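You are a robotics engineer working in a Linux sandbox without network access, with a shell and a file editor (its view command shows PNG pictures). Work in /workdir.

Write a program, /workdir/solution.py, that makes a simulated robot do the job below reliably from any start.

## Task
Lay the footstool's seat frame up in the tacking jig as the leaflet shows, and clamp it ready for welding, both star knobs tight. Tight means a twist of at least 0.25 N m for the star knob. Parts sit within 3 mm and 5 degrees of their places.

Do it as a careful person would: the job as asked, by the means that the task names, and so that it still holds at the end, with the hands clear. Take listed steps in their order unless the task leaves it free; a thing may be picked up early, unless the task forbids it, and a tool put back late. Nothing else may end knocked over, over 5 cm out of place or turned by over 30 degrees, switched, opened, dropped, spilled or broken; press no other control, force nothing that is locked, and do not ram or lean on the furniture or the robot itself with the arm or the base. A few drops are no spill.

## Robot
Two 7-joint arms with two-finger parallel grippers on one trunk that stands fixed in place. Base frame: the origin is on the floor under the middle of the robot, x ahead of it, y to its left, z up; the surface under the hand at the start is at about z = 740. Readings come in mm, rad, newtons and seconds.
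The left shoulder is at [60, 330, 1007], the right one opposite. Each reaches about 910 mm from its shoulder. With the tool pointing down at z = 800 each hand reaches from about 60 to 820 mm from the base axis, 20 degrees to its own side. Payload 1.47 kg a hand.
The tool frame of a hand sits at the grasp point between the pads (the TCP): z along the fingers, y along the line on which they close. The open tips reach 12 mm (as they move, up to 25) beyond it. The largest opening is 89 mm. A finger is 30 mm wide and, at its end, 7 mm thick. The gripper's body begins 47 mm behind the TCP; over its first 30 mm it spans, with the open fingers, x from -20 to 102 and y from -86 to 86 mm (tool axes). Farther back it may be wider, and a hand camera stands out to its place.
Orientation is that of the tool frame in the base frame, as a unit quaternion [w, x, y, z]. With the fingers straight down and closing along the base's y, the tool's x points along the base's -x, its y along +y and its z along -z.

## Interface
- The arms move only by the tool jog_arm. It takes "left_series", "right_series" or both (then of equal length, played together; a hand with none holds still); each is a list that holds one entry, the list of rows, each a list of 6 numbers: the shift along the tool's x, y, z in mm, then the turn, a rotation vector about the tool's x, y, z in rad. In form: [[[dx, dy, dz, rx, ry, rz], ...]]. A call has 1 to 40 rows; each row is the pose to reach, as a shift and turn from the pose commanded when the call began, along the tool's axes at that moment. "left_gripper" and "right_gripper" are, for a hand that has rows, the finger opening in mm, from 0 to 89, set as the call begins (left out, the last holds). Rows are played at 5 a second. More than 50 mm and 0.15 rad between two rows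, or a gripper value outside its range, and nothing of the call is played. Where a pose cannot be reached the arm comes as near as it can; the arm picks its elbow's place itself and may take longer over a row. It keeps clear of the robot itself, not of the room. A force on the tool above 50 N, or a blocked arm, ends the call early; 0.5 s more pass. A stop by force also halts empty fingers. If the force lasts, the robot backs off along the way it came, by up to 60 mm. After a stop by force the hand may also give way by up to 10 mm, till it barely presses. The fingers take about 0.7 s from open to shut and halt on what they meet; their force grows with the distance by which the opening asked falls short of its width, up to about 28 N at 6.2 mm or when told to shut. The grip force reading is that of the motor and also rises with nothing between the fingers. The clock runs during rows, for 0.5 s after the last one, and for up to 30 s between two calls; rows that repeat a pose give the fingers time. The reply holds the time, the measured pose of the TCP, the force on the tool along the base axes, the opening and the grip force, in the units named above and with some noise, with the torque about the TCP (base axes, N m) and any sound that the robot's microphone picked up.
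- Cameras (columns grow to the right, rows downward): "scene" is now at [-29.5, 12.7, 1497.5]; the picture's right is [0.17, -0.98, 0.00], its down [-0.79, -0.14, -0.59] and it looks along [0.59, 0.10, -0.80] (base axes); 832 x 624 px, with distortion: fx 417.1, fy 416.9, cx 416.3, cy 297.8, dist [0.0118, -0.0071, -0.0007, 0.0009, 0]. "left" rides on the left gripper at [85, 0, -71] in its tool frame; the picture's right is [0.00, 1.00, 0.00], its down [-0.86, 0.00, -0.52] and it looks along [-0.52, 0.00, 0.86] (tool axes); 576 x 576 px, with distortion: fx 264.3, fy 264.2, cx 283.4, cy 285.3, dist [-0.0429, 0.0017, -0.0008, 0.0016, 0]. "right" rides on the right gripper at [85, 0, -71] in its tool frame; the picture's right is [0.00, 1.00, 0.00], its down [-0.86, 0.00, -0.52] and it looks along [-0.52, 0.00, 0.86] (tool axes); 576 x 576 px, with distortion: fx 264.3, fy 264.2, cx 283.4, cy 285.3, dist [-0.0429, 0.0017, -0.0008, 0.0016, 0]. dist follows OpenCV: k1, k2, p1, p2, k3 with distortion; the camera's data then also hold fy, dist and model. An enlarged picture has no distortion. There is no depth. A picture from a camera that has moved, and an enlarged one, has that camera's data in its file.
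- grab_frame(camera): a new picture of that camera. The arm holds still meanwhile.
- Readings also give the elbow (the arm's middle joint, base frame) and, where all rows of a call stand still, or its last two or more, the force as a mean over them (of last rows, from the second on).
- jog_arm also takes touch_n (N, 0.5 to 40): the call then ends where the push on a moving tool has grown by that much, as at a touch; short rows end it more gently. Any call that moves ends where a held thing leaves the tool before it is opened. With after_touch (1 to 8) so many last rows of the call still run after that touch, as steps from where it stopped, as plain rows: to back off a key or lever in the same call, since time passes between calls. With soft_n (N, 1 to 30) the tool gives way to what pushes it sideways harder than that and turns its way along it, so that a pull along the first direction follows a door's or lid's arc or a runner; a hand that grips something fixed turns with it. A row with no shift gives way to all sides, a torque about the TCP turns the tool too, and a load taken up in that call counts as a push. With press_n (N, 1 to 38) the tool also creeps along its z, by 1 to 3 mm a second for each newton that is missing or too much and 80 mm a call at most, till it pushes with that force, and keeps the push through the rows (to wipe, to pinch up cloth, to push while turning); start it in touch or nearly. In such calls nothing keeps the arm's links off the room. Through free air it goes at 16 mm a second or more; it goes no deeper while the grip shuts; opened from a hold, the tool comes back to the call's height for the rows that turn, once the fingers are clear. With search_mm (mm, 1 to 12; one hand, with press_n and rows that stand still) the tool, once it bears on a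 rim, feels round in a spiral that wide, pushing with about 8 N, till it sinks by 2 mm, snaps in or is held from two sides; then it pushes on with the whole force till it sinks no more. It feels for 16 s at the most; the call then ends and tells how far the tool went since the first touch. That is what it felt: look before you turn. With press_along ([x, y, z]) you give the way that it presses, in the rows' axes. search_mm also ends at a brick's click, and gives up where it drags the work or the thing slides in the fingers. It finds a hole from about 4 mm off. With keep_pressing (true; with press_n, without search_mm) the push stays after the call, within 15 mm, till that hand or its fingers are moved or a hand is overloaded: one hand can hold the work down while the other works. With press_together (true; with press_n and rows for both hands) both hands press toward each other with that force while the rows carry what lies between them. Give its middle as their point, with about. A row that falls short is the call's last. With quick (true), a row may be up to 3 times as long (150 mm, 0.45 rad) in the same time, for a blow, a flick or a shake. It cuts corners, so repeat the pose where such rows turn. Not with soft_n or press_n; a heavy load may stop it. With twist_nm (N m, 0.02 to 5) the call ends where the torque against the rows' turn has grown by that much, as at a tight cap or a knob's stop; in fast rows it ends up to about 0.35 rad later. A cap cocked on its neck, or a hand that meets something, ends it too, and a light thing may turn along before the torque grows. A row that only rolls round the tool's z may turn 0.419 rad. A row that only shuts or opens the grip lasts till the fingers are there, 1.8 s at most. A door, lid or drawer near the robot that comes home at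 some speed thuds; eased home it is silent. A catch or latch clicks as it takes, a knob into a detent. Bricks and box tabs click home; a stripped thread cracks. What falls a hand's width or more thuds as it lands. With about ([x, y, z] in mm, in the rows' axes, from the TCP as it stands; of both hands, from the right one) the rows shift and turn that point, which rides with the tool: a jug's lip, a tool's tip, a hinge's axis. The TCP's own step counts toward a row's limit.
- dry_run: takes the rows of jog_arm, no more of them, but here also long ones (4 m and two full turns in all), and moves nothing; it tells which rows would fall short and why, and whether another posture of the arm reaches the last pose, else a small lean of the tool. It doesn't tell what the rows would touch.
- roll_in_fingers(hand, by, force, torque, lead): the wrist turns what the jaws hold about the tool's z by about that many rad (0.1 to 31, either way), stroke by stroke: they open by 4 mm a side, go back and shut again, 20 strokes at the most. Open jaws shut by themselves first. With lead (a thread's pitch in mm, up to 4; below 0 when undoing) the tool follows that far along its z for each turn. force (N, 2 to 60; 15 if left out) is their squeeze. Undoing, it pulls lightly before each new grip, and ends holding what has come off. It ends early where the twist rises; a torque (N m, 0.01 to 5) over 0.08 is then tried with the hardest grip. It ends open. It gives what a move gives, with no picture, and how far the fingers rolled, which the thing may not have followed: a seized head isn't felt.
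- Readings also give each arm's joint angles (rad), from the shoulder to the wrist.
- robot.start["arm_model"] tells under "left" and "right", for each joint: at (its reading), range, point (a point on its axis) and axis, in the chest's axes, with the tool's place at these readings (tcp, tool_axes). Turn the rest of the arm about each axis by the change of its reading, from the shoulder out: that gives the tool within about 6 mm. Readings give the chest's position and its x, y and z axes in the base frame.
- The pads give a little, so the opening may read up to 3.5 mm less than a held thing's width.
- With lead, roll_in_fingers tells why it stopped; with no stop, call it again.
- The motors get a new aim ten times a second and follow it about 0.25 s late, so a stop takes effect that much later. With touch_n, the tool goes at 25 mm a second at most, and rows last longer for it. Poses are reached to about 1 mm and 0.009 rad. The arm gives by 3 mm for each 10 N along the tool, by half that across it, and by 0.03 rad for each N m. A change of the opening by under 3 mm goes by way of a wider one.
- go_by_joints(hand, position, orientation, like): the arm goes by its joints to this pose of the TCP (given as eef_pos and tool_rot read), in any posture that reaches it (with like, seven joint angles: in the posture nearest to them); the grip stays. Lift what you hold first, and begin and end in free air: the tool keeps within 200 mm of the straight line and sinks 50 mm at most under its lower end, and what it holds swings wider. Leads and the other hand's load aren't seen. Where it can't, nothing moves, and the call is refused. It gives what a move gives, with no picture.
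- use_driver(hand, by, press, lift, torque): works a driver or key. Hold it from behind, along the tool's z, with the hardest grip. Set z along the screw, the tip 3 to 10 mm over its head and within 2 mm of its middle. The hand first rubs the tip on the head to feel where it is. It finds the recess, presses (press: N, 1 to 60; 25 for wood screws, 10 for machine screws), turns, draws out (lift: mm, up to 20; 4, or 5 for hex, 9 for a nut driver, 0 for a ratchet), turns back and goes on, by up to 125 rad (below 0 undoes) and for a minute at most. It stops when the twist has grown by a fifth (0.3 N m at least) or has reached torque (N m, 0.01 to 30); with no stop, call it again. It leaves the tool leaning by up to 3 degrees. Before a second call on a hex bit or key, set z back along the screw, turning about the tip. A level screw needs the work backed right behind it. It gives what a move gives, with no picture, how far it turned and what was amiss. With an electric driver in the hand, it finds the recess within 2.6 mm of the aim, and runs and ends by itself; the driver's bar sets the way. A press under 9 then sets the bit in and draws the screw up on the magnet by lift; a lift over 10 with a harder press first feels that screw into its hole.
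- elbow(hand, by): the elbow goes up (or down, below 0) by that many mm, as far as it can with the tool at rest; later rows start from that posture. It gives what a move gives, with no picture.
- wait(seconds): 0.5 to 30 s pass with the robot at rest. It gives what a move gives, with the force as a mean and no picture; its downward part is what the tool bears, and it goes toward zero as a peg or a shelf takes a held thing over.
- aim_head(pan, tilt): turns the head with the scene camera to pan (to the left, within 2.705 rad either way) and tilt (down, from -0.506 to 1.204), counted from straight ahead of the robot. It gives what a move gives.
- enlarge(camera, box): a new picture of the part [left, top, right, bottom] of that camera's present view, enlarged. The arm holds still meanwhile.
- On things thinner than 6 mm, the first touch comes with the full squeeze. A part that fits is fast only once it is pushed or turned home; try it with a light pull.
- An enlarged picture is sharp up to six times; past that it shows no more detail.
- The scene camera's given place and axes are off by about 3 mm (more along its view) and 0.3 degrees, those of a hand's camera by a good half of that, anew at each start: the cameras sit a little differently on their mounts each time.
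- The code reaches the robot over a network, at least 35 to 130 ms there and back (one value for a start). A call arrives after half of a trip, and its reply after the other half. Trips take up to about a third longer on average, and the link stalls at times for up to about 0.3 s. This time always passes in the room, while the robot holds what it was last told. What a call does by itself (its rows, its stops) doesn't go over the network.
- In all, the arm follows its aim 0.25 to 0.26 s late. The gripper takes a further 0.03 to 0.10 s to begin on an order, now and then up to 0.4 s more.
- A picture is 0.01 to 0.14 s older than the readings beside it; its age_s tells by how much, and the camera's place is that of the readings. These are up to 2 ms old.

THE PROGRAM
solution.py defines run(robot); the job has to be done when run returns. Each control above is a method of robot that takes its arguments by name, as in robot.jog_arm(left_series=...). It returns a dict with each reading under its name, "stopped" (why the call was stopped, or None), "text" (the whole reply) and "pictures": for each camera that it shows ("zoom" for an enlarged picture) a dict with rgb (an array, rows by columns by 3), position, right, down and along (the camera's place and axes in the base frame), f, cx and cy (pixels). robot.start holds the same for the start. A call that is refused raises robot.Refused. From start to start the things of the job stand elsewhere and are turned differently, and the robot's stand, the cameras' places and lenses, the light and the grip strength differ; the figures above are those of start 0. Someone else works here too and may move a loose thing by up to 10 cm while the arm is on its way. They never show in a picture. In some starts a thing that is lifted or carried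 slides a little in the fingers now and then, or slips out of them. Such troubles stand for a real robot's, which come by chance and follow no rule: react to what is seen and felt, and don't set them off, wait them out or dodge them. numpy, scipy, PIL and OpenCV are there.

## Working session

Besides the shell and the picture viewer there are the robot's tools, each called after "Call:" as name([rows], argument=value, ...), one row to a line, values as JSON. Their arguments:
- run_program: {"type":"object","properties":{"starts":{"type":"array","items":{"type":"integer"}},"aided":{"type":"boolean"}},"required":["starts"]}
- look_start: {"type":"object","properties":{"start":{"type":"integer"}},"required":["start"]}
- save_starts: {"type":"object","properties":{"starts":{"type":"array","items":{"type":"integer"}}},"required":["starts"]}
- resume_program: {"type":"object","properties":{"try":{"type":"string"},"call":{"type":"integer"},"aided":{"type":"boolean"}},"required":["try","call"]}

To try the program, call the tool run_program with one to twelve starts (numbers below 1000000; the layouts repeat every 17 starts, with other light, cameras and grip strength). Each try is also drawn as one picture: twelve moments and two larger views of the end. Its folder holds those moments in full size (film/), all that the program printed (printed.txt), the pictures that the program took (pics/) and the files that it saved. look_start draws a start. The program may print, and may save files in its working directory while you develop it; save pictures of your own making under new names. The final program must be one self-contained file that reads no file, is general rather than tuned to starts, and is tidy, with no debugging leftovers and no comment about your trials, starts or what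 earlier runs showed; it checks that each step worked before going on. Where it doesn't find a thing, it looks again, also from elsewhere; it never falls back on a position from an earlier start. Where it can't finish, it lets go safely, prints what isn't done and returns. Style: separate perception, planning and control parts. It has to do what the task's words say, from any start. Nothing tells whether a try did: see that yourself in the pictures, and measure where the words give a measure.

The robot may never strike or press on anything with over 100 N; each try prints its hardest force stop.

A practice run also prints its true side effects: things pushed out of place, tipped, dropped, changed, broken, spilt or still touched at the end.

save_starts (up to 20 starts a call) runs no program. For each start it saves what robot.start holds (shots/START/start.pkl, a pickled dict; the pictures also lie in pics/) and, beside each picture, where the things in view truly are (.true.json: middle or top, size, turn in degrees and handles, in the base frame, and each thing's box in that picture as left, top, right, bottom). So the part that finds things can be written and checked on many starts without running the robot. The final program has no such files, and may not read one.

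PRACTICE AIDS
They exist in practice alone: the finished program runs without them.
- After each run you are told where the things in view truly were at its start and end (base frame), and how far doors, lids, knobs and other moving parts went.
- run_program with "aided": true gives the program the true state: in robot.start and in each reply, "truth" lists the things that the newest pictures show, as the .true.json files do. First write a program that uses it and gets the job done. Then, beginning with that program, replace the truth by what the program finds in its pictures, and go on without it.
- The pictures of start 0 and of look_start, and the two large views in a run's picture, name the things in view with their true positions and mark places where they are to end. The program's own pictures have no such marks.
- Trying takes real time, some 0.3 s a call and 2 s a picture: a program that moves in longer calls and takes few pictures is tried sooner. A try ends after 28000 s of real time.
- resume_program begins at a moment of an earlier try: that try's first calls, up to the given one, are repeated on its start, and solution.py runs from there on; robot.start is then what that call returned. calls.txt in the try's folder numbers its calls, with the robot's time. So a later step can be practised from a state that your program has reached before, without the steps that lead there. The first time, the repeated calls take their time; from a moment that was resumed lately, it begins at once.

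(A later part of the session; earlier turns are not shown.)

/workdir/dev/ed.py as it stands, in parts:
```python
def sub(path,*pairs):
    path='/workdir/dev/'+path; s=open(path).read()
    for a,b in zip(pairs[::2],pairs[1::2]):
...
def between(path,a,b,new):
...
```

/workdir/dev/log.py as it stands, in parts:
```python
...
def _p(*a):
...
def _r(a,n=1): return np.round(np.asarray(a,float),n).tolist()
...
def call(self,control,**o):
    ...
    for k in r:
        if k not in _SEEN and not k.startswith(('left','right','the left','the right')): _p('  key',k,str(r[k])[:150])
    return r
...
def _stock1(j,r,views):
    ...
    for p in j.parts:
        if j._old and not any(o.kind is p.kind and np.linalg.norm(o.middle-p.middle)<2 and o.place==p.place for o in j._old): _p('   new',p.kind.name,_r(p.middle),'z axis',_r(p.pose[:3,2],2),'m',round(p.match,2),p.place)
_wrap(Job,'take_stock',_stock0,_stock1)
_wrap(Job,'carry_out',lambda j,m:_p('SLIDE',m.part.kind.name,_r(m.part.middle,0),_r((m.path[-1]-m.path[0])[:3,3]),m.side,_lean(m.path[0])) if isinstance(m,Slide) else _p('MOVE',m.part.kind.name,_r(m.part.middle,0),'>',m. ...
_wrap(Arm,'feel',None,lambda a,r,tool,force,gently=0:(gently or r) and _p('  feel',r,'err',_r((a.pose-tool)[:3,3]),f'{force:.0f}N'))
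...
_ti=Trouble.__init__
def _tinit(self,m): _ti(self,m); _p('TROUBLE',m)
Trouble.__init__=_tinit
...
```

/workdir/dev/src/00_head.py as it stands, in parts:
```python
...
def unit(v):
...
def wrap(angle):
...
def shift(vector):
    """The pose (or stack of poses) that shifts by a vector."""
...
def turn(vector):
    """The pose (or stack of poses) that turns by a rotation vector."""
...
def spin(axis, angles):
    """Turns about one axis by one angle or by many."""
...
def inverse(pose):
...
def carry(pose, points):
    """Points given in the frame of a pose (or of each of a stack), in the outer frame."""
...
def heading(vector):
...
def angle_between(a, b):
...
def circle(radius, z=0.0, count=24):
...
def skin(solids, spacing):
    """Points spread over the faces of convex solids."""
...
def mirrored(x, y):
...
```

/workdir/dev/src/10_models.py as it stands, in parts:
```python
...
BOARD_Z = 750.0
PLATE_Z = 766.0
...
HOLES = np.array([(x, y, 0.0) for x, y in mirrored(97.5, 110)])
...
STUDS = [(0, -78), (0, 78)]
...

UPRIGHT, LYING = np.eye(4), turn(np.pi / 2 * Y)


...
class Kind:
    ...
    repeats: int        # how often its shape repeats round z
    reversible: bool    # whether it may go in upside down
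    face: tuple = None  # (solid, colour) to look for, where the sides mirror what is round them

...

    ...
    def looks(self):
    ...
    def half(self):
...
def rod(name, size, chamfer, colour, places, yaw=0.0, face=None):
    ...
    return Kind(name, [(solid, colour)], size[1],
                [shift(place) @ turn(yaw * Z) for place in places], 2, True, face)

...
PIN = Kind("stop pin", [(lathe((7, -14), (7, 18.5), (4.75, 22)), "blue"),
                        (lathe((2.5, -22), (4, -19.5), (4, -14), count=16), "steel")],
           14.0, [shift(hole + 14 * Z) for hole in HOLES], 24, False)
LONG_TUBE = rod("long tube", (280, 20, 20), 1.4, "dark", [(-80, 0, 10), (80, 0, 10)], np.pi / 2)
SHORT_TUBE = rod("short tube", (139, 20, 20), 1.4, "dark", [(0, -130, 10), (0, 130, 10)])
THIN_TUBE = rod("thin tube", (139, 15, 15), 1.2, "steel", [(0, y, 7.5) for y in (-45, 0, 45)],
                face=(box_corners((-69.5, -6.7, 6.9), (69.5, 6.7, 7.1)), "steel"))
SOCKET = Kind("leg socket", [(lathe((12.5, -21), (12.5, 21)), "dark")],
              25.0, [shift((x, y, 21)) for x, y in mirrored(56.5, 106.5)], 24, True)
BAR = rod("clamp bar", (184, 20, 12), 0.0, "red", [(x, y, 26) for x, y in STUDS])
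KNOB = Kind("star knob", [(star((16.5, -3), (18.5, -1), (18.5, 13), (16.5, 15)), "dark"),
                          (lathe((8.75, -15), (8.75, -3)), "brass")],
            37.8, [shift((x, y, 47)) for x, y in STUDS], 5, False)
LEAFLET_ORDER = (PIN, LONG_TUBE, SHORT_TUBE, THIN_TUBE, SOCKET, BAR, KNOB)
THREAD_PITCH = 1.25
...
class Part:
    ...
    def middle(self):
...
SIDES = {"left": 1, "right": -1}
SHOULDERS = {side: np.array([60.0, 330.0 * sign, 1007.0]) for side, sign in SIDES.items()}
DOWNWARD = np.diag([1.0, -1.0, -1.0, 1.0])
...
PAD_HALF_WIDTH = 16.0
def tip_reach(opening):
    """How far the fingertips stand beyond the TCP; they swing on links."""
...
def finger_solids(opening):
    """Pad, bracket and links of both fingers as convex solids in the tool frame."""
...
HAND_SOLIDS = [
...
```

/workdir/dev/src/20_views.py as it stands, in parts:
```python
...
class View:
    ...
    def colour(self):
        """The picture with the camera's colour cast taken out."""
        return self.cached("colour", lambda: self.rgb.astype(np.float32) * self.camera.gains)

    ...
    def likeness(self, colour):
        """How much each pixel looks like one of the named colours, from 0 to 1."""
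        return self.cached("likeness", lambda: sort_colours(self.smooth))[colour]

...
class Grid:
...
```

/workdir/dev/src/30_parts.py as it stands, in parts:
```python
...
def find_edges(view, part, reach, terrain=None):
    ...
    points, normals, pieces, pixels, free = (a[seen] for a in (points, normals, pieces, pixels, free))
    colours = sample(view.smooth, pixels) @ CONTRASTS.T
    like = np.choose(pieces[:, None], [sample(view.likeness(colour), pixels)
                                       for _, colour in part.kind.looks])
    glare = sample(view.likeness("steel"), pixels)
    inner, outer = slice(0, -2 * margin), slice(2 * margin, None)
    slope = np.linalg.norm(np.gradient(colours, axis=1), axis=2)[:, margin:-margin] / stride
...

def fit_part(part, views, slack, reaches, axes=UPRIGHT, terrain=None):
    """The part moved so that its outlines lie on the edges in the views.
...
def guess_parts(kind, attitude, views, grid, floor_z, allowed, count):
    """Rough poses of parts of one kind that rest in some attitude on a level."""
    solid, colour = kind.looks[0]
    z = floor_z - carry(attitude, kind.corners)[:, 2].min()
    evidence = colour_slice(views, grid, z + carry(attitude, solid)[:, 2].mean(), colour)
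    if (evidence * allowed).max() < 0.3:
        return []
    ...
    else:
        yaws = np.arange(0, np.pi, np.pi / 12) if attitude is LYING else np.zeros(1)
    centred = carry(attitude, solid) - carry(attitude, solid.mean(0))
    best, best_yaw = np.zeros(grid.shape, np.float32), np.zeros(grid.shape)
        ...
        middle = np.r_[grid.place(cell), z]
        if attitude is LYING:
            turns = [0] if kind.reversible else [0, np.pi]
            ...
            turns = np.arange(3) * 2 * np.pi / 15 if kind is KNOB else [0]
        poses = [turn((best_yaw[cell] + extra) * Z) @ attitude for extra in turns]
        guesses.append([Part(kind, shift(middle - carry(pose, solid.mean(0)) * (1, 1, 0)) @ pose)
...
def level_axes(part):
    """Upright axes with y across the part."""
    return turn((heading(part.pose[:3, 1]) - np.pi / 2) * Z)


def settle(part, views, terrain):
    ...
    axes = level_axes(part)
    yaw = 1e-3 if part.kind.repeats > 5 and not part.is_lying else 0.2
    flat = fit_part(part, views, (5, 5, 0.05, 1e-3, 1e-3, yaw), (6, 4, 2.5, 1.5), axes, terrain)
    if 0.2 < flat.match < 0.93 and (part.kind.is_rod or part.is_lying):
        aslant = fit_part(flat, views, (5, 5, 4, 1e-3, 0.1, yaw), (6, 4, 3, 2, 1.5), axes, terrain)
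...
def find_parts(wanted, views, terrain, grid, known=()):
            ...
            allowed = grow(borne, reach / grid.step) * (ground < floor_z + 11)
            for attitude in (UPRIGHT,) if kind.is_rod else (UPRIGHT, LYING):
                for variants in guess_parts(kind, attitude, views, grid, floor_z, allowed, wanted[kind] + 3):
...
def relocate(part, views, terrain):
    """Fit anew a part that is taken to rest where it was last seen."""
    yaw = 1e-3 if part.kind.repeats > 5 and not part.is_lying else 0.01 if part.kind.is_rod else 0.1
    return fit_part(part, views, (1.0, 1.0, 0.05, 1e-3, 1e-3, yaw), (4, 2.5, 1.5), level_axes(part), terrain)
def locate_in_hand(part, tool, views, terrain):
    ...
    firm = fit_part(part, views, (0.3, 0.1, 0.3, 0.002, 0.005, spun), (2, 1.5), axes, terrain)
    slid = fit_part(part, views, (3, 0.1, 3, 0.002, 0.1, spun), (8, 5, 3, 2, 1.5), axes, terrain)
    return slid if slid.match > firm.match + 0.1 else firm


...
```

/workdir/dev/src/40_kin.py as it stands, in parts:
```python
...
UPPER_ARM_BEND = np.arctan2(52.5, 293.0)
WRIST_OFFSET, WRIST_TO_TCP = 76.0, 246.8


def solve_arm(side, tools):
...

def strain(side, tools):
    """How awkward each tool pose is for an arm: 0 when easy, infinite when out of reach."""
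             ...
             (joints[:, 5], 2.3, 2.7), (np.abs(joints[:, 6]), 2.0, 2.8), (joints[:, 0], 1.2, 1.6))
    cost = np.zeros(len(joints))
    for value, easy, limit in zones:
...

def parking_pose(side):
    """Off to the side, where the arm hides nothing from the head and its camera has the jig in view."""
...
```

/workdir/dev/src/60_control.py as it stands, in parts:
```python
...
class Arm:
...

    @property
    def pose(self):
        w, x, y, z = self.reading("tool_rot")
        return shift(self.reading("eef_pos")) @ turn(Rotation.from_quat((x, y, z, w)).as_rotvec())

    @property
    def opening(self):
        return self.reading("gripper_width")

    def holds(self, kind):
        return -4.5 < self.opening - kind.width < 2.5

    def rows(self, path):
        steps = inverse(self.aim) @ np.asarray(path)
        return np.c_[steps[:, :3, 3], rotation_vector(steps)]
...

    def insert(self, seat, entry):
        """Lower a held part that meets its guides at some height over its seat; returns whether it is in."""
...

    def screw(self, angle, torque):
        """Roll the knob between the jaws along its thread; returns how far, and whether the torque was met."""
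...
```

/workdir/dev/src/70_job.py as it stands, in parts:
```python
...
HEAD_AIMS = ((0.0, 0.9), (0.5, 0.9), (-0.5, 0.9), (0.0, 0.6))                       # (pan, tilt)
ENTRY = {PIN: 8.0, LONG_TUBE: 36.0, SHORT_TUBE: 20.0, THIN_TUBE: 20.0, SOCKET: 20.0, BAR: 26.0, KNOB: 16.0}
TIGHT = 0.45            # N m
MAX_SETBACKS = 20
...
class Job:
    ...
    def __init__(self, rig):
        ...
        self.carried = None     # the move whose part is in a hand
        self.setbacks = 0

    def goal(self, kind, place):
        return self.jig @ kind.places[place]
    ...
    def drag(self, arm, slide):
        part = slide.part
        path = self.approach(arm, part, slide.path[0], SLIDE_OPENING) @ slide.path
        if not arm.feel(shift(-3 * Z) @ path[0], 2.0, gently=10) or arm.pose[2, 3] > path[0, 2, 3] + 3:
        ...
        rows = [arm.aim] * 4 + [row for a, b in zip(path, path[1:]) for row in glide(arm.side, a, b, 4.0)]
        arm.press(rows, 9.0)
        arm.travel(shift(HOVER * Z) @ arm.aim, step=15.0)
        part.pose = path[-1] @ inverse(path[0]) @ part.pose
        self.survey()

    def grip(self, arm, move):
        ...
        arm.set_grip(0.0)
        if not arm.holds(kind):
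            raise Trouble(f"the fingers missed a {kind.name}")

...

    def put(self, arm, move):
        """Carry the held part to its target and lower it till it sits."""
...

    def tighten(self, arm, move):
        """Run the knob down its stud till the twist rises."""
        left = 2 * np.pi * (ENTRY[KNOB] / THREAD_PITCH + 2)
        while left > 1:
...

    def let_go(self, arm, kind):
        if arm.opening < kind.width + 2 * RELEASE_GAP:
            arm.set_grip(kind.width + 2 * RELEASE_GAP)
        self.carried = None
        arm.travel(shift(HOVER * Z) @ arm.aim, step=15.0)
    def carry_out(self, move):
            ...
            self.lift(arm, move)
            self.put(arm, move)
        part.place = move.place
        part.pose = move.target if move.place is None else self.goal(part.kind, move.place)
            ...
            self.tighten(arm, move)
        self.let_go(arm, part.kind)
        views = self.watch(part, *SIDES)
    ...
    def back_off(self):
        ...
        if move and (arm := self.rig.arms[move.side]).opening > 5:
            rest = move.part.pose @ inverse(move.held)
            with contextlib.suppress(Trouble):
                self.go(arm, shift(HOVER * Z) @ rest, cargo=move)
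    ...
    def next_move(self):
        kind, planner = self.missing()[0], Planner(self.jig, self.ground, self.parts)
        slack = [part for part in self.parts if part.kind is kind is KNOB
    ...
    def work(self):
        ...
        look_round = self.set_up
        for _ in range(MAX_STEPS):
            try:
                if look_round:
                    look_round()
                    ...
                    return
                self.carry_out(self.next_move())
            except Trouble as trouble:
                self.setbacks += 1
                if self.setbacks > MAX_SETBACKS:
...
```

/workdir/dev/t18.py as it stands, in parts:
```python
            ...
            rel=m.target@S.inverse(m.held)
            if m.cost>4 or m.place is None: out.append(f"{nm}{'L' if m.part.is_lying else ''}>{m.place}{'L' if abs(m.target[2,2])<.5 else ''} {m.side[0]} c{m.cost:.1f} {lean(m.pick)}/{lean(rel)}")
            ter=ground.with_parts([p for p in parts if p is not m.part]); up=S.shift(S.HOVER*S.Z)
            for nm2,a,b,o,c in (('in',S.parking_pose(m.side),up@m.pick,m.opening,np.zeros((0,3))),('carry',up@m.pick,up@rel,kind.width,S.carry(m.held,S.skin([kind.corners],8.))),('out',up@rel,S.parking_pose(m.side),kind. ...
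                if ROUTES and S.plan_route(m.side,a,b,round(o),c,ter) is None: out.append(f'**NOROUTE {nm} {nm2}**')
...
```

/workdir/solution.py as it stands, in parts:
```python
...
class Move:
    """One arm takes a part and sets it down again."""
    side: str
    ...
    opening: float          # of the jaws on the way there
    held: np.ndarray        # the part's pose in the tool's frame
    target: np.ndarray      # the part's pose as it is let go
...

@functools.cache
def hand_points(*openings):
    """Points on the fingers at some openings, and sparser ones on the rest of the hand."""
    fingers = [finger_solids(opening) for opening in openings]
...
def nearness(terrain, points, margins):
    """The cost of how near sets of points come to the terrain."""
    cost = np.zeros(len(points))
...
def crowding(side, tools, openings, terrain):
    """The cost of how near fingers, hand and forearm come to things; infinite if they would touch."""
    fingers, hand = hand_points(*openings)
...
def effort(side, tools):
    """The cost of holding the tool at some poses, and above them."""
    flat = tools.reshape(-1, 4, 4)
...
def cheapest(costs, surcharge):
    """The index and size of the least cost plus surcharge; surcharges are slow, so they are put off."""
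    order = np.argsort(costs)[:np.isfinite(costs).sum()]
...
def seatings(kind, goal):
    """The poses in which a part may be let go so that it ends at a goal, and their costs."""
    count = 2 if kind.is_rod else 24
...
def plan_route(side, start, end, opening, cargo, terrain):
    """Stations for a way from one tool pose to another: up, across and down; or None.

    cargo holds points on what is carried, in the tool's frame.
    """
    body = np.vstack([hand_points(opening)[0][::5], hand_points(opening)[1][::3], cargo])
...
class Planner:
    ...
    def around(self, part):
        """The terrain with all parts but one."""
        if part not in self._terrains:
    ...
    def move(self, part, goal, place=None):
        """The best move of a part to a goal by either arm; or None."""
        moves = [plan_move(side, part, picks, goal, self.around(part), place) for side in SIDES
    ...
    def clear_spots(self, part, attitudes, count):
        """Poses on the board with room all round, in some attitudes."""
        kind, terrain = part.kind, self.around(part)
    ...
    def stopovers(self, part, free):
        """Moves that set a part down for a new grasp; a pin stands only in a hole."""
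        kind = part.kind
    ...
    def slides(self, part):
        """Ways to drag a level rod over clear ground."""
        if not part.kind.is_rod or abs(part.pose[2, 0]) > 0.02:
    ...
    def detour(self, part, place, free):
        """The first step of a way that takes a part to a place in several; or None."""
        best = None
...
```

View /tmp/a.png

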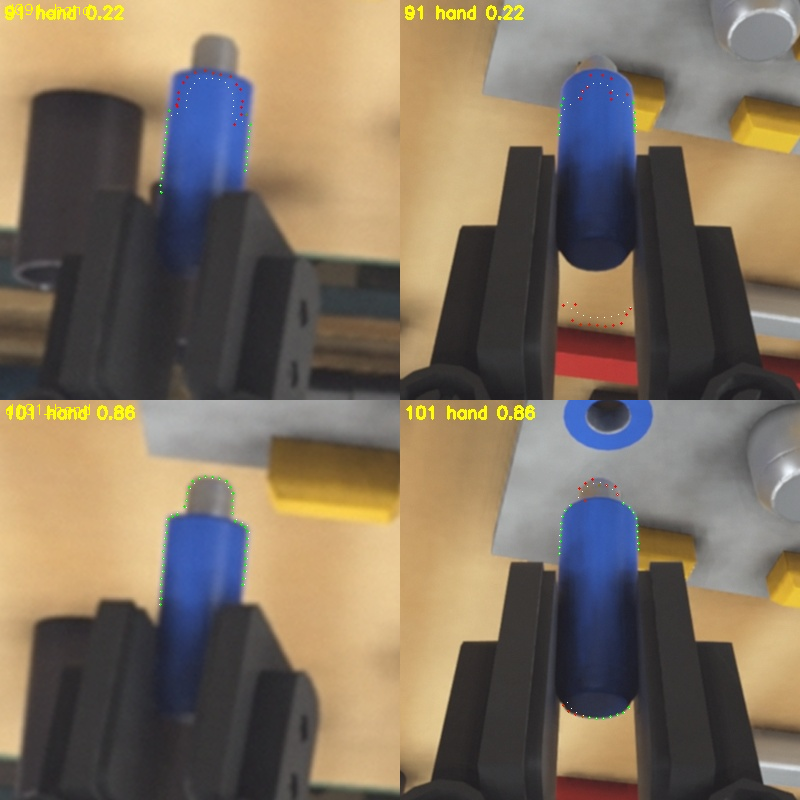

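```bash
cd /workdir && cat > /tmp/e2.py <<'EOF'
import sys; sys.path.insert(0,'/workdir/dev')
from ed import *
# ---------------- models
M='src/10_models.py'
sub(M,'UPRIGHT, LYING = np.eye(4), turn(np.pi / 2 * Y)\n',
'''UPRIGHT, LYING, INVERTED = "upright", "lying", "inverted"
ATTITUDES = {UPRIGHT: np.eye(4), LYING: turn(np.pi / 2 * Y), INVERTED: turn(np.pi * X)}
''',
'''    reversible: bool    # whether it may go in upside down
''','''    attitudes: tuple    # how it can come to rest
    reversible: bool    # whether it may go in upside down
''',
'for place in places], 2, True, face)','for place in places], 2, (UPRIGHT,), True, face)',
'for hole in HOLES], 24, False)','for hole in HOLES], 24, (UPRIGHT, LYING), False)',
'mirrored(56.5, 106.5)], 24, True)','mirrored(56.5, 106.5)], 24, (UPRIGHT, LYING), True)',
'in STUDS], 5, False)','in STUDS], 5, (UPRIGHT, LYING, INVERTED), False)',
'''    @property
    def is_lying(self):
        return abs(self.pose[2, 2]) < 0.7
''','''    @property
    def attitude(self):
        if abs(self.pose[2, 2]) < 0.7:
            return LYING
        return UPRIGHT if self.pose[2, 2] > 0 or self.kind.reversible else INVERTED

    @property
    def resting_frame(self):
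        """A frame in its middle with z upward, and with x along it if it lies."""
        if self.attitude != LYING:
            return self.pose if self.pose[2, 2] > 0 else self.pose @ ATTITUDES[INVERTED]
        axis = self.pose[:3, 2]
        return shift(self.middle) @ turn(heading(axis) * Z) @ turn(-np.arcsin(axis[2]) * Y)
''')
# ---------------- views
V='src/20_views.py'
sub(V,'''        return self.cached("colour", lambda: self.rgb.astype(np.float32) * self.camera.gains)''',
'''        return self.rgb * self.camera.gains''',
'''        return self.cached("likeness", lambda: sort_colours(self.smooth))[colour]''',
'''        maps = self.cached("likeness", lambda: {name: (255 * likeness).astype(np.uint8)
                                                for name, likeness in sort_colours(self.smooth).items()})
        return maps[colour] / np.float32(255)''')
# ---------------- parts
P='src/30_parts.py'
sub(P,'''    colours = sample(view.smooth, pixels) @ CONTRASTS.T
    like = np.choose(pieces[:, None], [sample(view.likeness(colour), pixels)
                                       for _, colour in part.kind.looks])
    glare = sample(view.likeness("steel"), pixels)
''','''    colours = sample(view.smooth, pixels)
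    likeness, colours = sort_colours(colours), colours @ CONTRASTS.T
    like = np.choose(pieces[:, None], [likeness[colour] for _, colour in part.kind.looks])
    glare = likeness["steel"]
''',
'def fit_part(part, views, slack, reaches, axes=UPRIGHT, terrain=None):','def fit_part(part, views, slack, reaches, axes, terrain):',
'''    solid, colour = kind.looks[0]
    z = floor_z - carry(attitude, kind.corners)[:, 2].min()
    evidence = colour_slice(views, grid, z + carry(attitude, solid)[:, 2].mean(), colour)
''','''    (solid, colour), rest = kind.looks[0], ATTITUDES[attitude]
    z = floor_z - carry(rest, kind.corners)[:, 2].min()
    evidence = colour_slice(views, grid, z + carry(rest, solid)[:, 2].mean(), colour)
''',
'if attitude is LYING else np.zeros(1)','if attitude == LYING else np.zeros(1)',
'centred = carry(attitude, solid) - carry(attitude, solid.mean(0))','centred = carry(rest, solid - solid.mean(0))',
'        if attitude is LYING:','        if attitude == LYING:',
'* Z) @ attitude for extra','* Z) @ rest for extra',
'''    return turn((heading(part.pose[:3, 1]) - np.pi / 2) * Z)
''','''    return turn(heading(part.resting_frame[:3, 0]) * Z)


def shows_yaw(part):
    return part.kind.repeats <= 5 or part.attitude == LYING
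''',
'''    yaw = 1e-3 if part.kind.repeats > 5 and not part.is_lying else 0.2
''','''    yaw = 0.2 if shows_yaw(part) else 1e-3
''',
'(part.kind.is_rod or part.is_lying):','(part.kind.is_rod or part.attitude == LYING):',
'for attitude in (UPRIGHT,) if kind.is_rod else (UPRIGHT, LYING):','for attitude in kind.attitudes:',
'yaw = 1e-3 if part.kind.repeats > 5 and not part.is_lying else 0.01 if part.kind.is_rod else 0.1',
'yaw = 0.01 if part.kind.is_rod else 0.1 if shows_yaw(part) else 1e-3',
'''    slid = fit_part(part, views, (3, 0.1, 3, 0.002, 0.1, spun), (8, 5, 3, 2, 1.5), axes, terrain)
    return slid if slid.match > firm.match + 0.1 else firm
''','''    best, to_beat = firm, firm.match + 0.1
    for offset in (0, 0), (0, -9), (0, -18), (12, -4), (-12, -4), (24, 0), (-24, 0), (0, 9):
        guess = replace(part, pose=shift(axes[:, ::2] @ offset) @ part.pose)
        if to_beat < 1:
            slid = fit_part(guess, views, (3, 0.1, 3, 0.002, 0.1, spun), (8, 5, 3, 2, 1.5), axes, terrain)
            if slid.match > to_beat:
                best, to_beat = slid, slid.match + 0.05
        to_beat = max(to_beat, 0.5)
    return best
''')
# ---------------- kinematics
K='src/40_kin.py'
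between(K,'def strain(side, tools):','    cost = np.zeros(len(joints))','''def clearances(side, tools, wrists):
    """How far a hand stays from its own arm's column, from the other's, and from the other, parked hand."""
    spine = np.concatenate([carry(tools, HAND_SPINE), wrists[:, None]], axis=1)
    own, other = (np.linalg.norm(spine[..., :2] - SHOULDERS[side][:2] * (1, sign), axis=2).min(1)
                  for sign in (1, -1))
    parked = carry(parking_pose(side), HAND_SPINE) * (1, -1, 1)
    return own, other, np.linalg.norm(spine[:, :, None] - parked, axis=3).min((1, 2))


def strain(side, tools):
    """How awkward each tool pose is for an arm: 0 when easy, infinite when out of reach."""
    joints, wrists, _ = solve_arm(side, tools.reshape(-1, 4, 4))
    distance = np.linalg.norm(wrists - SHOULDERS[side], axis=1)
    own, other, parked = clearances(side, tools.reshape(-1, 4, 4), wrists)
    zones = ((distance, 605, 641), (-distance, -270, -200), (joints[:, 3], 2.75, 3.05),
             (np.abs(joints[:, 4]), 1.6, 2.5), (-joints[:, 5], -0.55, -0.28),
             (joints[:, 5], 2.3, 2.7), (np.abs(joints[:, 6]), 2.0, 2.8), (joints[:, 0], 1.2, 1.6),
             (-own, -200, -155), (-other, -270, -205), (-parked, -250, -180))    # (value, easy, limit)
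''')
sub(K,'WRIST_OFFSET, WRIST_TO_TCP = 76.0, 246.8\n','''WRIST_OFFSET, WRIST_TO_TCP = 76.0, 246.8
HAND_SPINE = np.array([(0, 0, 0), (85, 0, -85), (0, 0, -120), (0, 0, -WRIST_TO_TCP)])
''','def parking_pose(side):','@functools.cache\ndef parking_pose(side):')
EOF
python3 /tmp/e2.py
cat > dev/src/50_plan.py <<'EOF'


# =============================================================================
# Planning: grasps, places and routes
# =============================================================================

HOVER = 60.0            # the hand comes down and goes up again this far, straight
RELEASE_GAP = 2.2       # how far each finger opens from a part that has been placed
MAX_LEAN = np.radians(72)
DETOUR_COST = 7.0       # above this cost of a move, a stopover with a new grasp is considered
HOPELESS_COST = 40.0
CRUISE_LEVELS = PLATE_Z + np.array([45.0, 70.0, 110.0, 170.0])     # of the lowest thing carried
FINGER_MARGINS = ((1, 1.0, np.inf), (3, 1.0, 0.5), (7, 1.0, 0.3))    # (aside, below, cost if nearer)
HAND_MARGINS = ((10, 3.0, np.inf), (22, 10.0, 0.6))
CRUISE_MARGINS = ((3, 8.0, np.inf), (10, 20.0, 1.0), (22, 20.0, 0.3))


@dataclass
class Picks:
    """The grasps with which an arm can take a part."""
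    tools: np.ndarray
    openings: np.ndarray    # of the jaws on the way there
    costs: np.ndarray
    width: float            # of the part between the jaws


@dataclass
class Move:
    """One arm takes a part and sets it down again."""
    side: str
    part: Part
    pick: np.ndarray        # the tool's pose at the grasp
    opening: float
    width: float
    held: np.ndarray        # the part's pose in the tool's frame
    target: np.ndarray      # the part's pose as it is let go
    cost: float
    place: int = None       # the place in the jig, if that is where it goes

    @property
    def release(self):
        """The tool's pose as the part is let go."""
        return self.target @ inverse(self.held)


@dataclass
class Slide:
    """One arm presses its shut fingers on a rod and drags it to where it can be gripped."""
    side: str
    part: Part
    path: np.ndarray        # the tool's poses as it drags
    cost: float

    @property
    def pick(self):
        return self.path[0]

    @property
    def target(self):
        return self.path[-1] @ inverse(self.path[0]) @ self.part.pose


@functools.cache
def hand_points(*openings):
    """Points on the fingers at some openings, and sparser ones on the rest of the hand."""
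    fingers = [finger_solids(opening) for opening in openings]
    return (skin([solid for solids in fingers for solid in solids[:2] + solids[4:6]], 4.5),
            skin(HAND_SOLIDS + fingers[0][2:4] + fingers[0][6:], 14.0))


def nearness(terrain, points, margins):
    """The cost of how near sets of points come to the terrain."""
    cost = np.zeros(len(points))
    for aside, below, penalty in margins:
        live = np.isfinite(cost)
        cost[live] += np.where((points[live, :, 2] - terrain.at(points[live], aside)).min(1) < below,
                               penalty, 0)
    return cost


def crowding(side, tools, openings, terrain):
    """The cost of how near fingers, hand and forearm come to things; infinite if they would touch."""
    fingers, hand = hand_points(*openings)
    _, wrists, forearms = solve_arm(side, tools)
    arm = wrists[:, None] - forearms[:, None] * np.array([0, 70, 140, 210])[:, None]
    cost = nearness(terrain, arm, ((60, 65.0, np.inf), (60, 90.0, 0.6)))
    for points, margins in ((hand, HAND_MARGINS), (fingers, FINGER_MARGINS)):
        live = np.flatnonzero(np.isfinite(cost))
        for batch in np.array_split(live, len(live) // 100 + 1):
            cost[batch] += nearness(terrain, carry(tools[batch], points), margins)
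    return cost


def best_of(steps):
    return min(filter(None, steps), key=lambda step: step.cost, default=None)


def cheapest(costs, surcharge):
    """The index and size of the least cost plus surcharge; surcharges are slow, so they are put off."""
    order = np.argsort(costs)[:np.isfinite(costs).sum()]
    best = (None, np.inf)
    for start in range(0, len(order), 60):
        batch = order[start:start + 60]
        if costs[batch[0]] >= best[1]:
            break
        totals = costs[batch] + surcharge(batch)
        if totals.min() < best[1]:
            best = (batch[totals.argmin()], totals.min())
    return best


@functools.cache
def side_grasps(kind, attitude):
    """Ways to hold a part by its sides: tool poses in its resting frame, and their costs."""
    solid = carry(ATTITUDES[attitude], kind.pieces[0][0])
    low, high = solid.min(0), solid.max(0)
    tip = tip_reach(kind.width)
    pad = np.array([(x, 0, tip - z) for x in np.arange(-15.5, 16) for z in np.arange(0.5, 38)])
    standing = not kind.is_rod and attitude != LYING
    found = []
    for tilt in np.radians(np.arange(-70, 71, 5 if attitude == LYING else 10)):
        tool = DOWNWARD @ turn(tilt * Y)
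        points = carry(tool, pad)
        if standing:
            anchor = carry(tool, (0, 0, tip - 10))
            shifts = [(high[2] - depth) * Z - anchor for depth in (-2, 2, 6, 10, 14)]
        elif kind.is_rod:
            shifts = [(low[2] + rise - points[:, 2].min()) * Z for rise in (2.2, 5, 8.5, 12.2)]
        else:
            shifts = [(-depth - points[:, 2].min()) * Z for depth in (4.8, 7.5, 10, 14)
                      if depth < -low[2] - 2]
        for move in shifts:
            x, _, z = (points + move).T
            band = np.abs(x) < 1 if standing else z < high[2] if kind.is_rod else np.abs(z) < 1
            band &= (z < high[2] - 1) & (z > low[2]) & (pad[:, 2] < tip - 2)
            if not band.any():
                continue
            reach = [0] if standing else [0, 0.2, 0.4, 0.6, 0.75] if kind.is_rod else [0, 0.3, 0.6]
            for offset in np.unique(np.outer(reach, (-1, 1))) * (high[0] - low[0]) / 2:
                along = 0 if standing else (low[0] + high[0]) / 2 + offset - x[band].mean()
                size = np.sum(band & (x + along > low[0]) & (x + along < high[0]))
                cost = ((140 if kind.is_rod else 20) / max(size, 1)) ** 2 + (offset / 45) ** 2
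                body = carry(shift(move + along * X) @ tool, hand_points(kind.width)[1])
                in_the_way = kind.is_rod and (np.abs(body) < high + (10, 4, 4)).all(1).any()
                if size >= (65 if kind.is_rod else 16) and not in_the_way:
                    found.append((shift(move + along * X) @ tool, cost))
    tools, costs = map(np.array, zip(*found))
    if not standing:
        return np.vstack([tools, tools @ turn(np.pi * Z)]), np.tile(costs, 2)
    return (np.vstack([tools, turn(np.pi * Z) @ tools]), np.tile(costs, 2)) if kind is KNOB else (tools, costs)


@functools.cache
def end_grasps(kind):
    """Ways to hold a lying part by its ends, for when there is no room at its sides."""
    radius = kind.width / 2
    asides, yaws, tilts = np.array(list(itertools.product(
        np.array([0, -1, 1]) * (PAD_HALF_WIDTH - 0.6 * radius), (-np.pi / 2, np.pi / 2), (0, -0.2, 0.2)))).T
    heights = max(2.2 - radius, -9) + PAD_HALF_WIDTH * np.abs(np.sin(tilts))
    return (shift(np.c_[0 * asides, asides, heights]) @ spin(Z, yaws) @ DOWNWARD @ spin(Y, tilts)
            @ shift(-tip_reach(2 * kind.half[2]) * Z)), 2 + np.abs(asides) / 20 + 10 * np.abs(tilts)


def seatings(kind, goal):
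    """The poses in which a part may be let go so that it ends at a goal, and their costs."""
    count = kind.repeats if kind.is_rod or Part(kind, goal).attitude == LYING else 24
    poses = goal @ spin(Z, np.arange(count) * 2 * np.pi / count)
    if kind.reversible and not kind.is_rod:
        poses = np.vstack([poses, poses @ turn(np.pi * Y)])
    if kind is not LONG_TUBE:
        return poses, np.zeros(len(poses))
    # A long tube may be set down on one edge, from which it drops flat: that reaches farther.
    rolls = np.radians([0, -3, 3, -6, 6, -9, 9, -12, 12])
    edges = shift(np.c_[0 * rolls, -np.sign(rolls) * 9, np.full(len(rolls), -10)])
    rolled = poses[:, None] @ edges @ spin(X, rolls) @ inverse(edges)
    return rolled.reshape(-1, 4, 4), np.tile((rolls / 0.09) ** 2, count)


def slidings(part):
    """How a rod moves under a fingertip, and where that presses: it shifts, or swings about one end."""
    shares = np.linspace(0, 1, 6)
    for offset in np.vstack([circle(distance, count=8) for distance in (18, 45, 80)]):
        yield shift(np.outer(shares, offset)), part.middle
    for sign, angle in itertools.product((-1, 1), np.radians([-12, 12, -22, 22, -35, 35])):
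        end = sign * part.kind.half[0] * part.pose[:3, 0]
        yield (shift(part.middle + end) @ spin(Z, shares * angle) @ shift(-part.middle - end),
               part.middle - 0.65 * end)


def plan_route(side, start, end, opening, cargo, terrain):
    """Stations for a way from one tool pose to another: up, across and down; or None.

    cargo holds points on what is carried, in the tool's frame.
    """
    body = np.vstack([hand_points(opening)[0][::5], hand_points(opening)[1][::3], cargo])

    def ways_out(tool, level):
        lift = max(0.0, level - carry(tool, body)[:, 2].min()) * Z
        inward = unit((SHOULDERS[side] - tool[:3, 3]) * (1, 1, 0))
        ways = [[shift(lift) @ tool]]
        hub = shift((*(SHOULDERS[side] - 420 * inward)[:2], level + 130)) @ DOWNWARD
        outward = heading(-inward)
        hub = hub @ turn(-(outward + np.clip(wrap(lean_and_yaw(side, tool)[1] - outward), -2, 2)) * Z)
        for aside in [shift(lift + pull * inward) @ tool for pull in (80, 160, -80)]:
            ways += [[ways[0][0], aside], [aside], [ways[0][0], aside, hub]]
        ways.append([ways[0][0], hub])
        return [(way, cost) for way in ways if np.isfinite(cost := leg_cost(tool, *way, lift=True))]

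    def leg_cost(*stations, lift=False):
        path = np.vstack([glide(side, a, b, 20.0) for a, b in zip(stations, stations[1:])])
        cost = 0.05 + 0.02 * strain(side, path)
        across = np.linalg.norm((path - stations[0])[:, :2, 3], axis=1) > 1 if lift else cost > 0
        if np.isfinite(cost).all() and across.any():
            cost[across] += 0.3 * crowding(side, path[across], (opening,), terrain) \
                + 0.3 * nearness(terrain, carry(path[across], body), CRUISE_MARGINS)
        return cost.sum() + 0.2 * len(stations)

    best = (np.inf, None)
    for level in CRUISE_LEVELS:
        pairs = itertools.product(ways_out(start, level), ways_out(end, level))
        for (out, out_cost), (back, back_cost) in sorted(pairs, key=lambda pair: pair[0][1] + pair[1][1]):
            least = out_cost + back_cost + 0.0025 * np.linalg.norm((out[-1] - back[-1])[:3, 3]) + 0.4
            if least < best[0] and (cost := out_cost + back_cost + leg_cost(out[-1], back[-1])) < best[0]:
                best = (cost, out + back[::-1] + [end])
    return best[1]


class Planner:
    """Chooses the next step toward having all parts of one kind in their places."""

    def __init__(self, jig, ground, parts, failures=()):
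        self.jig, self.ground, self.parts = jig, ground, parts
        self.failures = failures        # tool poses with which a step went wrong
        self._terrains, self._picks = {}, {}

    def around(self, part):
        """The terrain with all parts but one."""
        if part not in self._terrains:
            self._terrains[part] = self.ground.with_parts(
                [other for other in self.parts if other is not part])
        return self._terrains[part]

    def suppose(self, part, pose):
        """The part as it would be at another pose."""
        moved = Part(part.kind, pose)
        self._terrains[moved] = self.around(part)
        return moved

    def effort(self, side, tools):
        """The cost of holding the tool at some poses, and above them."""
        flat = tools.reshape(-1, 4, 4)
        lean = angle_between(flat[:, :3, 2], -Z)
        cost = np.where(lean < MAX_LEAN, 1.2 * lean ** 2, np.inf)
        for lift in (0, HOVER):
            live = np.isfinite(cost)
            cost[live] += strain(side, shift(lift * Z) @ flat[live])
        for failure in self.failures:
            cost += 1.5 * (np.abs(flat - failure) < (0.25, 0.25, 0.25, 15)).all((1, 2))
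        return cost.reshape(tools.shape[:-2])

    # ---- single steps

    def picks(self, side, part, endwise=False):
        if (side, part, endwise) not in self._picks:
            self._picks[side, part, endwise] = self.plan_picks(side, part, endwise)
        return self._picks[side, part, endwise]

    def plan_picks(self, side, part, endwise):
        """Each grasp that an arm can reach, from the direction that suits it best."""
        kind = part.kind
        tools, costs = end_grasps(kind) if endwise else side_grasps(kind, part.attitude)
        width = 2 * kind.half[2] if endwise else kind.width
        count = 1 if kind.is_rod or part.attitude == LYING else kind.repeats
        tools = part.resting_frame @ spin(Z, np.arange(count) * 2 * np.pi / count) @ tools[:, None]
        costs = costs[:, None] + self.effort(side, tools)
        choices, live = np.round(width + np.array([10, 5])), np.isfinite(costs)
        totals = np.full((2, *costs.shape), np.inf)
        for total, opening, extra in zip(totals, choices, (0.0, 0.6)):
            total[live] = costs[live] + extra + crowding(side, tools[live], (opening, width), self.around(part))
        yaw = totals.min(0).argmin(1)
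        rows = np.flatnonzero(np.isfinite(totals.min((0, 2))))
        totals = totals[:, rows, yaw[rows]]
        return Picks(tools[rows, yaw[rows]], choices[totals.argmin(0)], totals.min(0), width)

    def move(self, part, goal, place=None, endwise=False):
        """The best move of a part to a goal by either arm; or None."""
        return best_of(self.plan_move(side, part, self.picks(side, part, endwise), goal, place)
                       for side in SIDES)

    def plan_move(self, side, part, picks, goal, place):
        if not len(picks.tools):
            return None
        held = inverse(picks.tools) @ part.pose
        targets, target_costs = seatings(part.kind, goal)
        releases = targets @ inverse(held)[:, None]
        costs = picks.costs[:, None] + target_costs + self.effort(side, releases)
        if part.kind is KNOB and place is not None:
            costs[angle_between(releases[..., :3, 2], -Z) > 0.03] = np.inf
        openings = (picks.width + 2 * RELEASE_GAP, picks.width)
        index, cost = cheapest(costs.ravel(), lambda batch: crowding(
            side, releases.reshape(-1, 4, 4)[batch], openings, self.around(part)))
        if index is None:
            return None
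        row, column = divmod(index, len(targets))
        return Move(side, part, picks.tools[row], float(picks.openings[row]), picks.width,
                    held[row], targets[column], cost, place)

    def plan_slide(self, side, part, motions, spot):
        """How an arm can best drag a rod through some motions with its fingertips over a spot; or None."""
        tilts = np.radians(np.arange(-60, 61, 15))
        edges = np.outer(np.sign(tilts) * PAD_HALF_WIDTH, -X) + tip_reach(0.0) * Z
        tools = shift(spot + part.kind.half[2] * Z) @ spin(Z, np.arange(12) * np.pi / 6)[:, None] \
            @ DOWNWARD @ spin(Y, tilts) @ shift(-edges)
        paths = motions @ tools.reshape(-1, 1, 4, 4)
        costs = self.effort(side, paths[:, [0, -1]]).mean(1)
        index, cost = cheapest(costs, lambda batch: crowding(
            side, paths[batch][:, [0, 3, -1]].reshape(-1, 4, 4), (0.0,), self.around(part)
        ).reshape(len(batch), -1).max(1))
        return None if index is None else Slide(side, part, paths[index], cost / 2 + 1)

    # ---- ways round

    def clear_spots(self, part, attitudes, count):
        """Poses on the board with room all round, in some attitudes."""
        kind, terrain = part.kind, self.around(part)
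        depth = -carry(attitudes[0], kind.corners)[:, 2].min()
        spots = carry(self.jig, Grid((-170, -380), (100, 380), 20.0).points(0.0)).reshape(-1, 3)
        spots[:, 2] = BOARD_Z + depth
        poses = (shift(spots)[:, None] @ attitudes).reshape(-1, 4, 4)
        points = carry(poses, skin([kind.corners], 8.0))
        clear = (terrain.at(points, 10).max(1) < BOARD_Z + 2) & (terrain.at(points).min(1) > BOARD_Z - 2)
        poses, tightness = poses[clear], (terrain.at(points[clear], 22) > BOARD_Z + 2).mean(1)
        remoteness = np.linalg.norm(poses[:, :3, 3] - self.jig[:3, 3], axis=1) / 2000
        chosen = []
        for pose in poses[np.argsort(tightness + remoteness)]:
            if len(chosen) < count and all(np.abs((pose - other)[:3] * (70, 0, 70, 0.5)).max() > 45
                                           for other in chosen):
                chosen.append(pose)
        return chosen

    def stopovers(self, part, free):
        """Moves that set a part down for a new grasp; a pin stands only in a hole."""
        kind, moves = part.kind, []
        if kind is PIN:
            moves += [self.move(part, self.jig @ kind.places[place], place) for place in free]
        elif part.attitude != INVERTED:
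            attitudes = spin(Z, np.arange(0, np.pi, np.pi / 4) if kind.is_rod else np.zeros(1))
            moves += [self.move(part, pose) for pose in self.clear_spots(part, attitudes, 16)]
        if part.attitude != UPRIGHT:
            attitudes = spin(Z, np.pi + np.array([0, -0.8, 0.8, -1.6, 1.6])) @ ATTITUDES[LYING]
            moves += [self.move(part, pose) or part.attitude == LYING and self.move(part, pose, endwise=True)
                      for pose in self.clear_spots(part, attitudes, 25)]
        if part.attitude == INVERTED:
            moves += [self.move(part, pose) for pose in self.clear_spots(part, ATTITUDES[INVERTED][None], 6)]
        return sorted(filter(None, moves), key=lambda move: move.cost)

    def slides(self, part):
        """Ways to drag a level rod over clear ground."""
        terrain, floor = self.around(part), part.middle[2] - part.kind.half[2]
        points = carry(part.pose, skin([part.kind.corners], 8.0))
        found = []
        for motions, spot in slidings(part):
            swept = carry(motions[1:], points)
            if (terrain.at(swept).max() < floor + 2 and terrain.at(swept[-1], 3).max() < floor + 2
                    and (terrain.at(swept[-1]) > floor - 2).mean() > 0.85):
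                found.append(best_of(self.plan_slide(side, part, motions, spot) for side in SIDES))
        return list(filter(None, found))

    def onward_cost(self, part, place):
        """What it would still cost to bring a part to its place; a guess, if that takes several moves."""
        if part.kind is KNOB and part.attitude == LYING:
            if move := self.move(part, shift((*part.middle[:2], BOARD_Z + KNOB.half[2]))):
                return move.cost + 3
        elif part.attitude != INVERTED and (move := self.move(part, self.jig @ part.kind.places[place], place)):
            return move.cost
        remoteness = min(np.linalg.norm(part.middle - shoulder) for shoulder in SHOULDERS.values()) / 50
        return DETOUR_COST + 3 + min(self.picks(side, part).costs.min(initial=HOPELESS_COST + remoteness)
                                     for side in SIDES)

    def by_stopover(self, part, place, free):
        best = None
        for move in self.stopovers(part, [other for other in free if other != place]):
            if best is None or move.cost < best.cost - 1:
                cost = move.cost + self.onward_cost(self.suppose(part, move.target), place)
                best = best_of([best, replace(move, cost=cost)])
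        return best

    def by_slides(self, part, place):
        """The first of up to three slides after which a rod can be gripped; or None."""
        best, beam = None, [(None, part, 0.0)]
        for _ in range(3):
            ways = []
            for first, start, spent in beam:
                for slide in self.slides(start):
                    moved = self.suppose(part, slide.target)
                    total = spent + slide.cost + self.onward_cost(moved, place)
                    ways.append((replace(first or slide, cost=total), moved, spent + slide.cost))
            beam = sorted(ways, key=lambda way: way[0].cost)[:3]
            best = best_of([best, *(way[0] for way in beam)])
            if best and best.cost < DETOUR_COST + 1:
                break
        return best

    def detour(self, part, place, free):
        """The first step of a way that takes a part to a place in several; or None."""
        best = self.by_stopover(part, place, free)
        if part.kind.is_rod and abs(part.pose[2, 0]) < 0.02 and not (best and best.cost < DETOUR_COST):
            best = best_of([best, self.by_slides(part, place)])
        return best if best and best.cost < HOPELESS_COST else None

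    def next_move(self, kind):
        """The next step for a loose part of some kind; or None."""
        loose = [part for part in self.parts if part.kind is kind and part.place is None]
        taken = [part.place for part in self.parts if part.kind is kind]
        free = [place for place in range(len(kind.places)) if place not in taken]
        if not loose:
            return None
        moves = [[self.move(part, self.jig @ kind.places[place], place) for place in free] for part in loose]
        costs = np.array([[min(move.cost, DETOUR_COST) if move else DETOUR_COST + 1 for move in row]
                          for row in moves])
        pairs = sorted(zip(*linear_sum_assignment(costs ** 2)), key=lambda pair: costs[pair])
        hard = [pair for pair in pairs if costs[pair] >= DETOUR_COST]
        # Pins stop over in holes, so the hard ones go while holes are free; else they go last.
        for row, column in hard + pairs[:len(pairs) - len(hard)] if kind is PIN else pairs:
            move = moves[row][column]
            if costs[row, column] >= DETOUR_COST:
                move = best_of([move, self.detour(loose[row], free[column], free)])
            if move:
                return move
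        return best_of(sum(moves, []))
EOF
cat > /tmp/e3.py <<'EOF'
import sys; sys.path.insert(0,'/workdir/dev')
from ed import *
C='src/60_control.py'
sub(C,'''    def holds(self, kind):
        return -4.5 < self.opening - kind.width < 2.5
''','''    def holds(self, width):
        return -4.5 < self.opening - width < 2.5
''')
between(C,'    def insert(self, seat, entry):','    def screw(','''    def insert(self, seat, nudges=()):
        """Lower a held part till the tool is at its seat; returns whether it got there.

        Where the part catches, the hand tries some small shifts, then pushes, then feels round.
        """
        def height():
            return self.pose[2, 3] - seat[2, 3]

        self.sink(seat[2, 3] - 1.5, 4.0)
        for nudge in nudges:
            if height() > 12:
                self.trim(shift(nudge + (height() + 2) * Z) @ seat)
                self.sink(seat[2, 3] - 1.5, 4.0)
        searched = False
        for _ in range(2):
            if height() > 0.7:
                self.sink(seat[2, 3] - 1.5, 9.0)
            if height() > 2.0:
                self.press([self.aim] * 3, 10.0, search_mm=3.0)
                searched = True
        if searched and height() <= 2.0:
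            self.feel(shift((self.aim - seat)[2, 3] * Z) @ seat, 3.0, np.inf)
        return height() <= 2.0

''')
J='src/70_job.py'
sub(J,'''ENTRY = {PIN: 8.0, LONG_TUBE: 36.0, SHORT_TUBE: 20.0, THIN_TUBE: 20.0, SOCKET: 20.0, BAR: 26.0, KNOB: 16.0}
''','''# How high over its place a part first meets something.
ENTRY = {PIN: 8.0, LONG_TUBE: 36.0, SHORT_TUBE: 20.0, THIN_TUBE: 20.0, SOCKET: 20.0, BAR: 26.0, KNOB: 14.0}
THREAD_START = 7.5      # how high over its place a knob's thread takes
''',
'''        self.setbacks = 0
''','''        self.setbacks = 0
        self.failures = []      # tool poses with which a step went wrong
''',
'slide.path[0], SLIDE_OPENING)','slide.pick, 0.0)',
'''        arm.press(rows, 9.0)
''','''        arm.press(rows, 12.0)
''',
'''        part.pose = path[-1] @ inverse(path[0]) @ part.pose
''','''        part.pose = slide.target
''',
'''        if not arm.holds(kind):
            raise Trouble(f"the fingers missed''','''        if not arm.holds(move.width):
            raise Trouble(f"the fingers missed''',
'''        if not arm.holds(kind):
            raise Trouble(f"a {kind.name} slipped out of the fingers")''','''        if not arm.holds(move.width):
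            raise Trouble(f"a {kind.name} slipped in the fingers")''',
'''    def let_go(self, arm, kind):
        if arm.opening < kind.width + 2 * RELEASE_GAP:
            arm.set_grip(kind.width + 2 * RELEASE_GAP)
''','''    def let_go(self, arm, move):
        if arm.opening < move.width + 2 * RELEASE_GAP:
            arm.set_grip(move.width + 2 * RELEASE_GAP)
''','self.let_go(arm, part.kind)','self.let_go(arm, move)',
'''            self.put(arm, move)
''','''            self.go(arm, shift(HOVER * Z) @ move.release, cargo=move)
            (self.set_down if move.place is None else self.put_in)(arm, move)
''',
'''            rest = move.part.pose @ inverse(move.held)
''','''            self.failures.append(move.release)
            rest = move.part.pose @ inverse(move.held)
''',
'Planner(self.jig, self.ground, self.parts)','Planner(self.jig, self.ground, self.parts, self.failures)',
'''        for _ in range(MAX_STEPS):
            try:''','''        for _ in range(MAX_STEPS):
            move = None
            try:''',
'''                self.carry_out(self.next_move())
            except Trouble as trouble:
''','''                self.carry_out(move := self.next_move())
            except Trouble as trouble:
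                self.failures += [move.pick] if move else []
''',
'left = 2 * np.pi * (ENTRY[KNOB] / THREAD_PITCH + 2)','left = 2 * np.pi * (THREAD_START / THREAD_PITCH + 5)')
between(J,'    def put(self, arm, move):','    def tighten(','''    def set_down(self, arm, move):
        """Lower the held part till it rests on the board."""
        self.check_hold(arm, move)
        arm.travel(shift(HOVER / 2 * Z) @ move.release, step=15.0)
        arm.feel(shift(-4 * Z) @ move.release, 3.0, gently=12)
        if arm.pose[2, 3] > move.release[2, 3] + 8:
            raise Trouble(f"something lies where a {move.part.kind.name} was to be set down")

    def put_in(self, arm, move):
        """Lower the held part into its place; a knob, as far as it goes without turning."""
        kind = move.part.kind
        nudges = np.outer((-1, 1), self.jig[:3, 0]) if kind in (SHORT_TUBE, THIN_TUBE) else ()
        for _ in range(3):
            self.check_hold(arm, move)
            start = shift((ENTRY[kind] + 6) * Z) @ move.release
            arm.travel(shift((arm.aim - start)[2, 3] * Z) @ start, step=15.0)
            if not arm.feel(start, 3.0):
                arm.trim(start)
                if arm.insert(shift((kind is KNOB) * THREAD_START * Z) @ move.release, nudges):
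                    return
            arm.travel(shift((start[2, 3] + 20 - arm.aim[2, 3]) * Z) @ arm.aim, step=15.0)
        raise Trouble(f"a {kind.name} would not go into its place")

''')
sub('t18.py',"m.part.is_lying","m.part.attitude!='upright'","kind.width,S.carry","m.width,S.carry","kind.width+5","m.width+5")
sub('log.py',"_r((m.path[-1]-m.path[0])[:3,3]),m.side","'>',_r(m.target[:3,3],0),_r(np.degrees([heading(m.part.pose[:3,0]),heading(m.target[:3,0])]),0),m.side",
"_ti(self,m); _p('TROUBLE',m)","_ti(self,m); _p('TROUBLE',m[:100],[a.opening for a in _RIG[0].arms.values()])",
"'z axis',_r(p.pose[:3,2],2)","'yaw',_r(np.degrees(heading(p.pose[:3,0])),0),'z axis',_r(p.pose[:3,2],2)",
"if k not in _SEEN and not k.startswith(('left','right','the left','the right')):","if k not in _SEEN and not k.startswith(('left','right','the left','the right','stopped in row')) and 'cx and cy' not in k:",
"_p('MOVE',m.part.kind.name,","_p('MOVE',m.part.kind.name,m.part.attitude,")
EOF
python3 /tmp/e3.py && cd dev && ROUTES=1 bash all10.sh t18.py
```

```text
0 28s 
1 42s pinL>NoneL l c3.4 5/5 | bar>None l c4.3 0/0
2 55s socketL>None r c2.4 40/50
3 66s knobL>NoneL r c5.4 10/10 | knobL>None r c2.1 45/45
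4 37s thin slide [-13. -13.] 0deg r c6.4 45 | thin>0 r c4.4 40/40 | bar slide [13. 13.] 0deg l c7.7 15 | bar>0 l c6.6 30/30
5 45s 
6 46s pinL>NoneL l c4.0 15/15
7 36s 
8 83s pinL>NoneL l c6.1 15/15 | bar slide [-35.   6.] -22deg r c9.6 30 | bar slide [-13.  13.] 0deg r c8.2 30 | bar>None r c6.8 20/20 | knobL>NoneL l c5.3 15/15 | knobL>None r c2.2 45/45
9 31s thin>None r c4.3 0/0 | knob>None r c1.0 20/20 | knob>None l c1.9 0/0
10 59s long>1 r c5.5 40/40 | knobL>NoneL l c5.1 5/5 | knobL>None l c2.2 45/45 | knob>None r c2.2 30/30
11 64s knobL>NoneL l c5.2 5/5 | knobL>None l c2.1 45/45
12 36s long>1 r c4.1 30/30 | socketL>2 r c4.6 55/35
13 37s long>1 r c4.3 40/40 | thin slide [  1. -14.] 12deg r c3.5 0 | **FAIL clamp bar [[915.0, -396.0, 746.0]]**
14 48s pinL>NoneL l c2.8 10/10 | pinL>NoneL l c7.9 25/25
15 41s 
16 44s pinL>NoneL l c4.2 15/15
```

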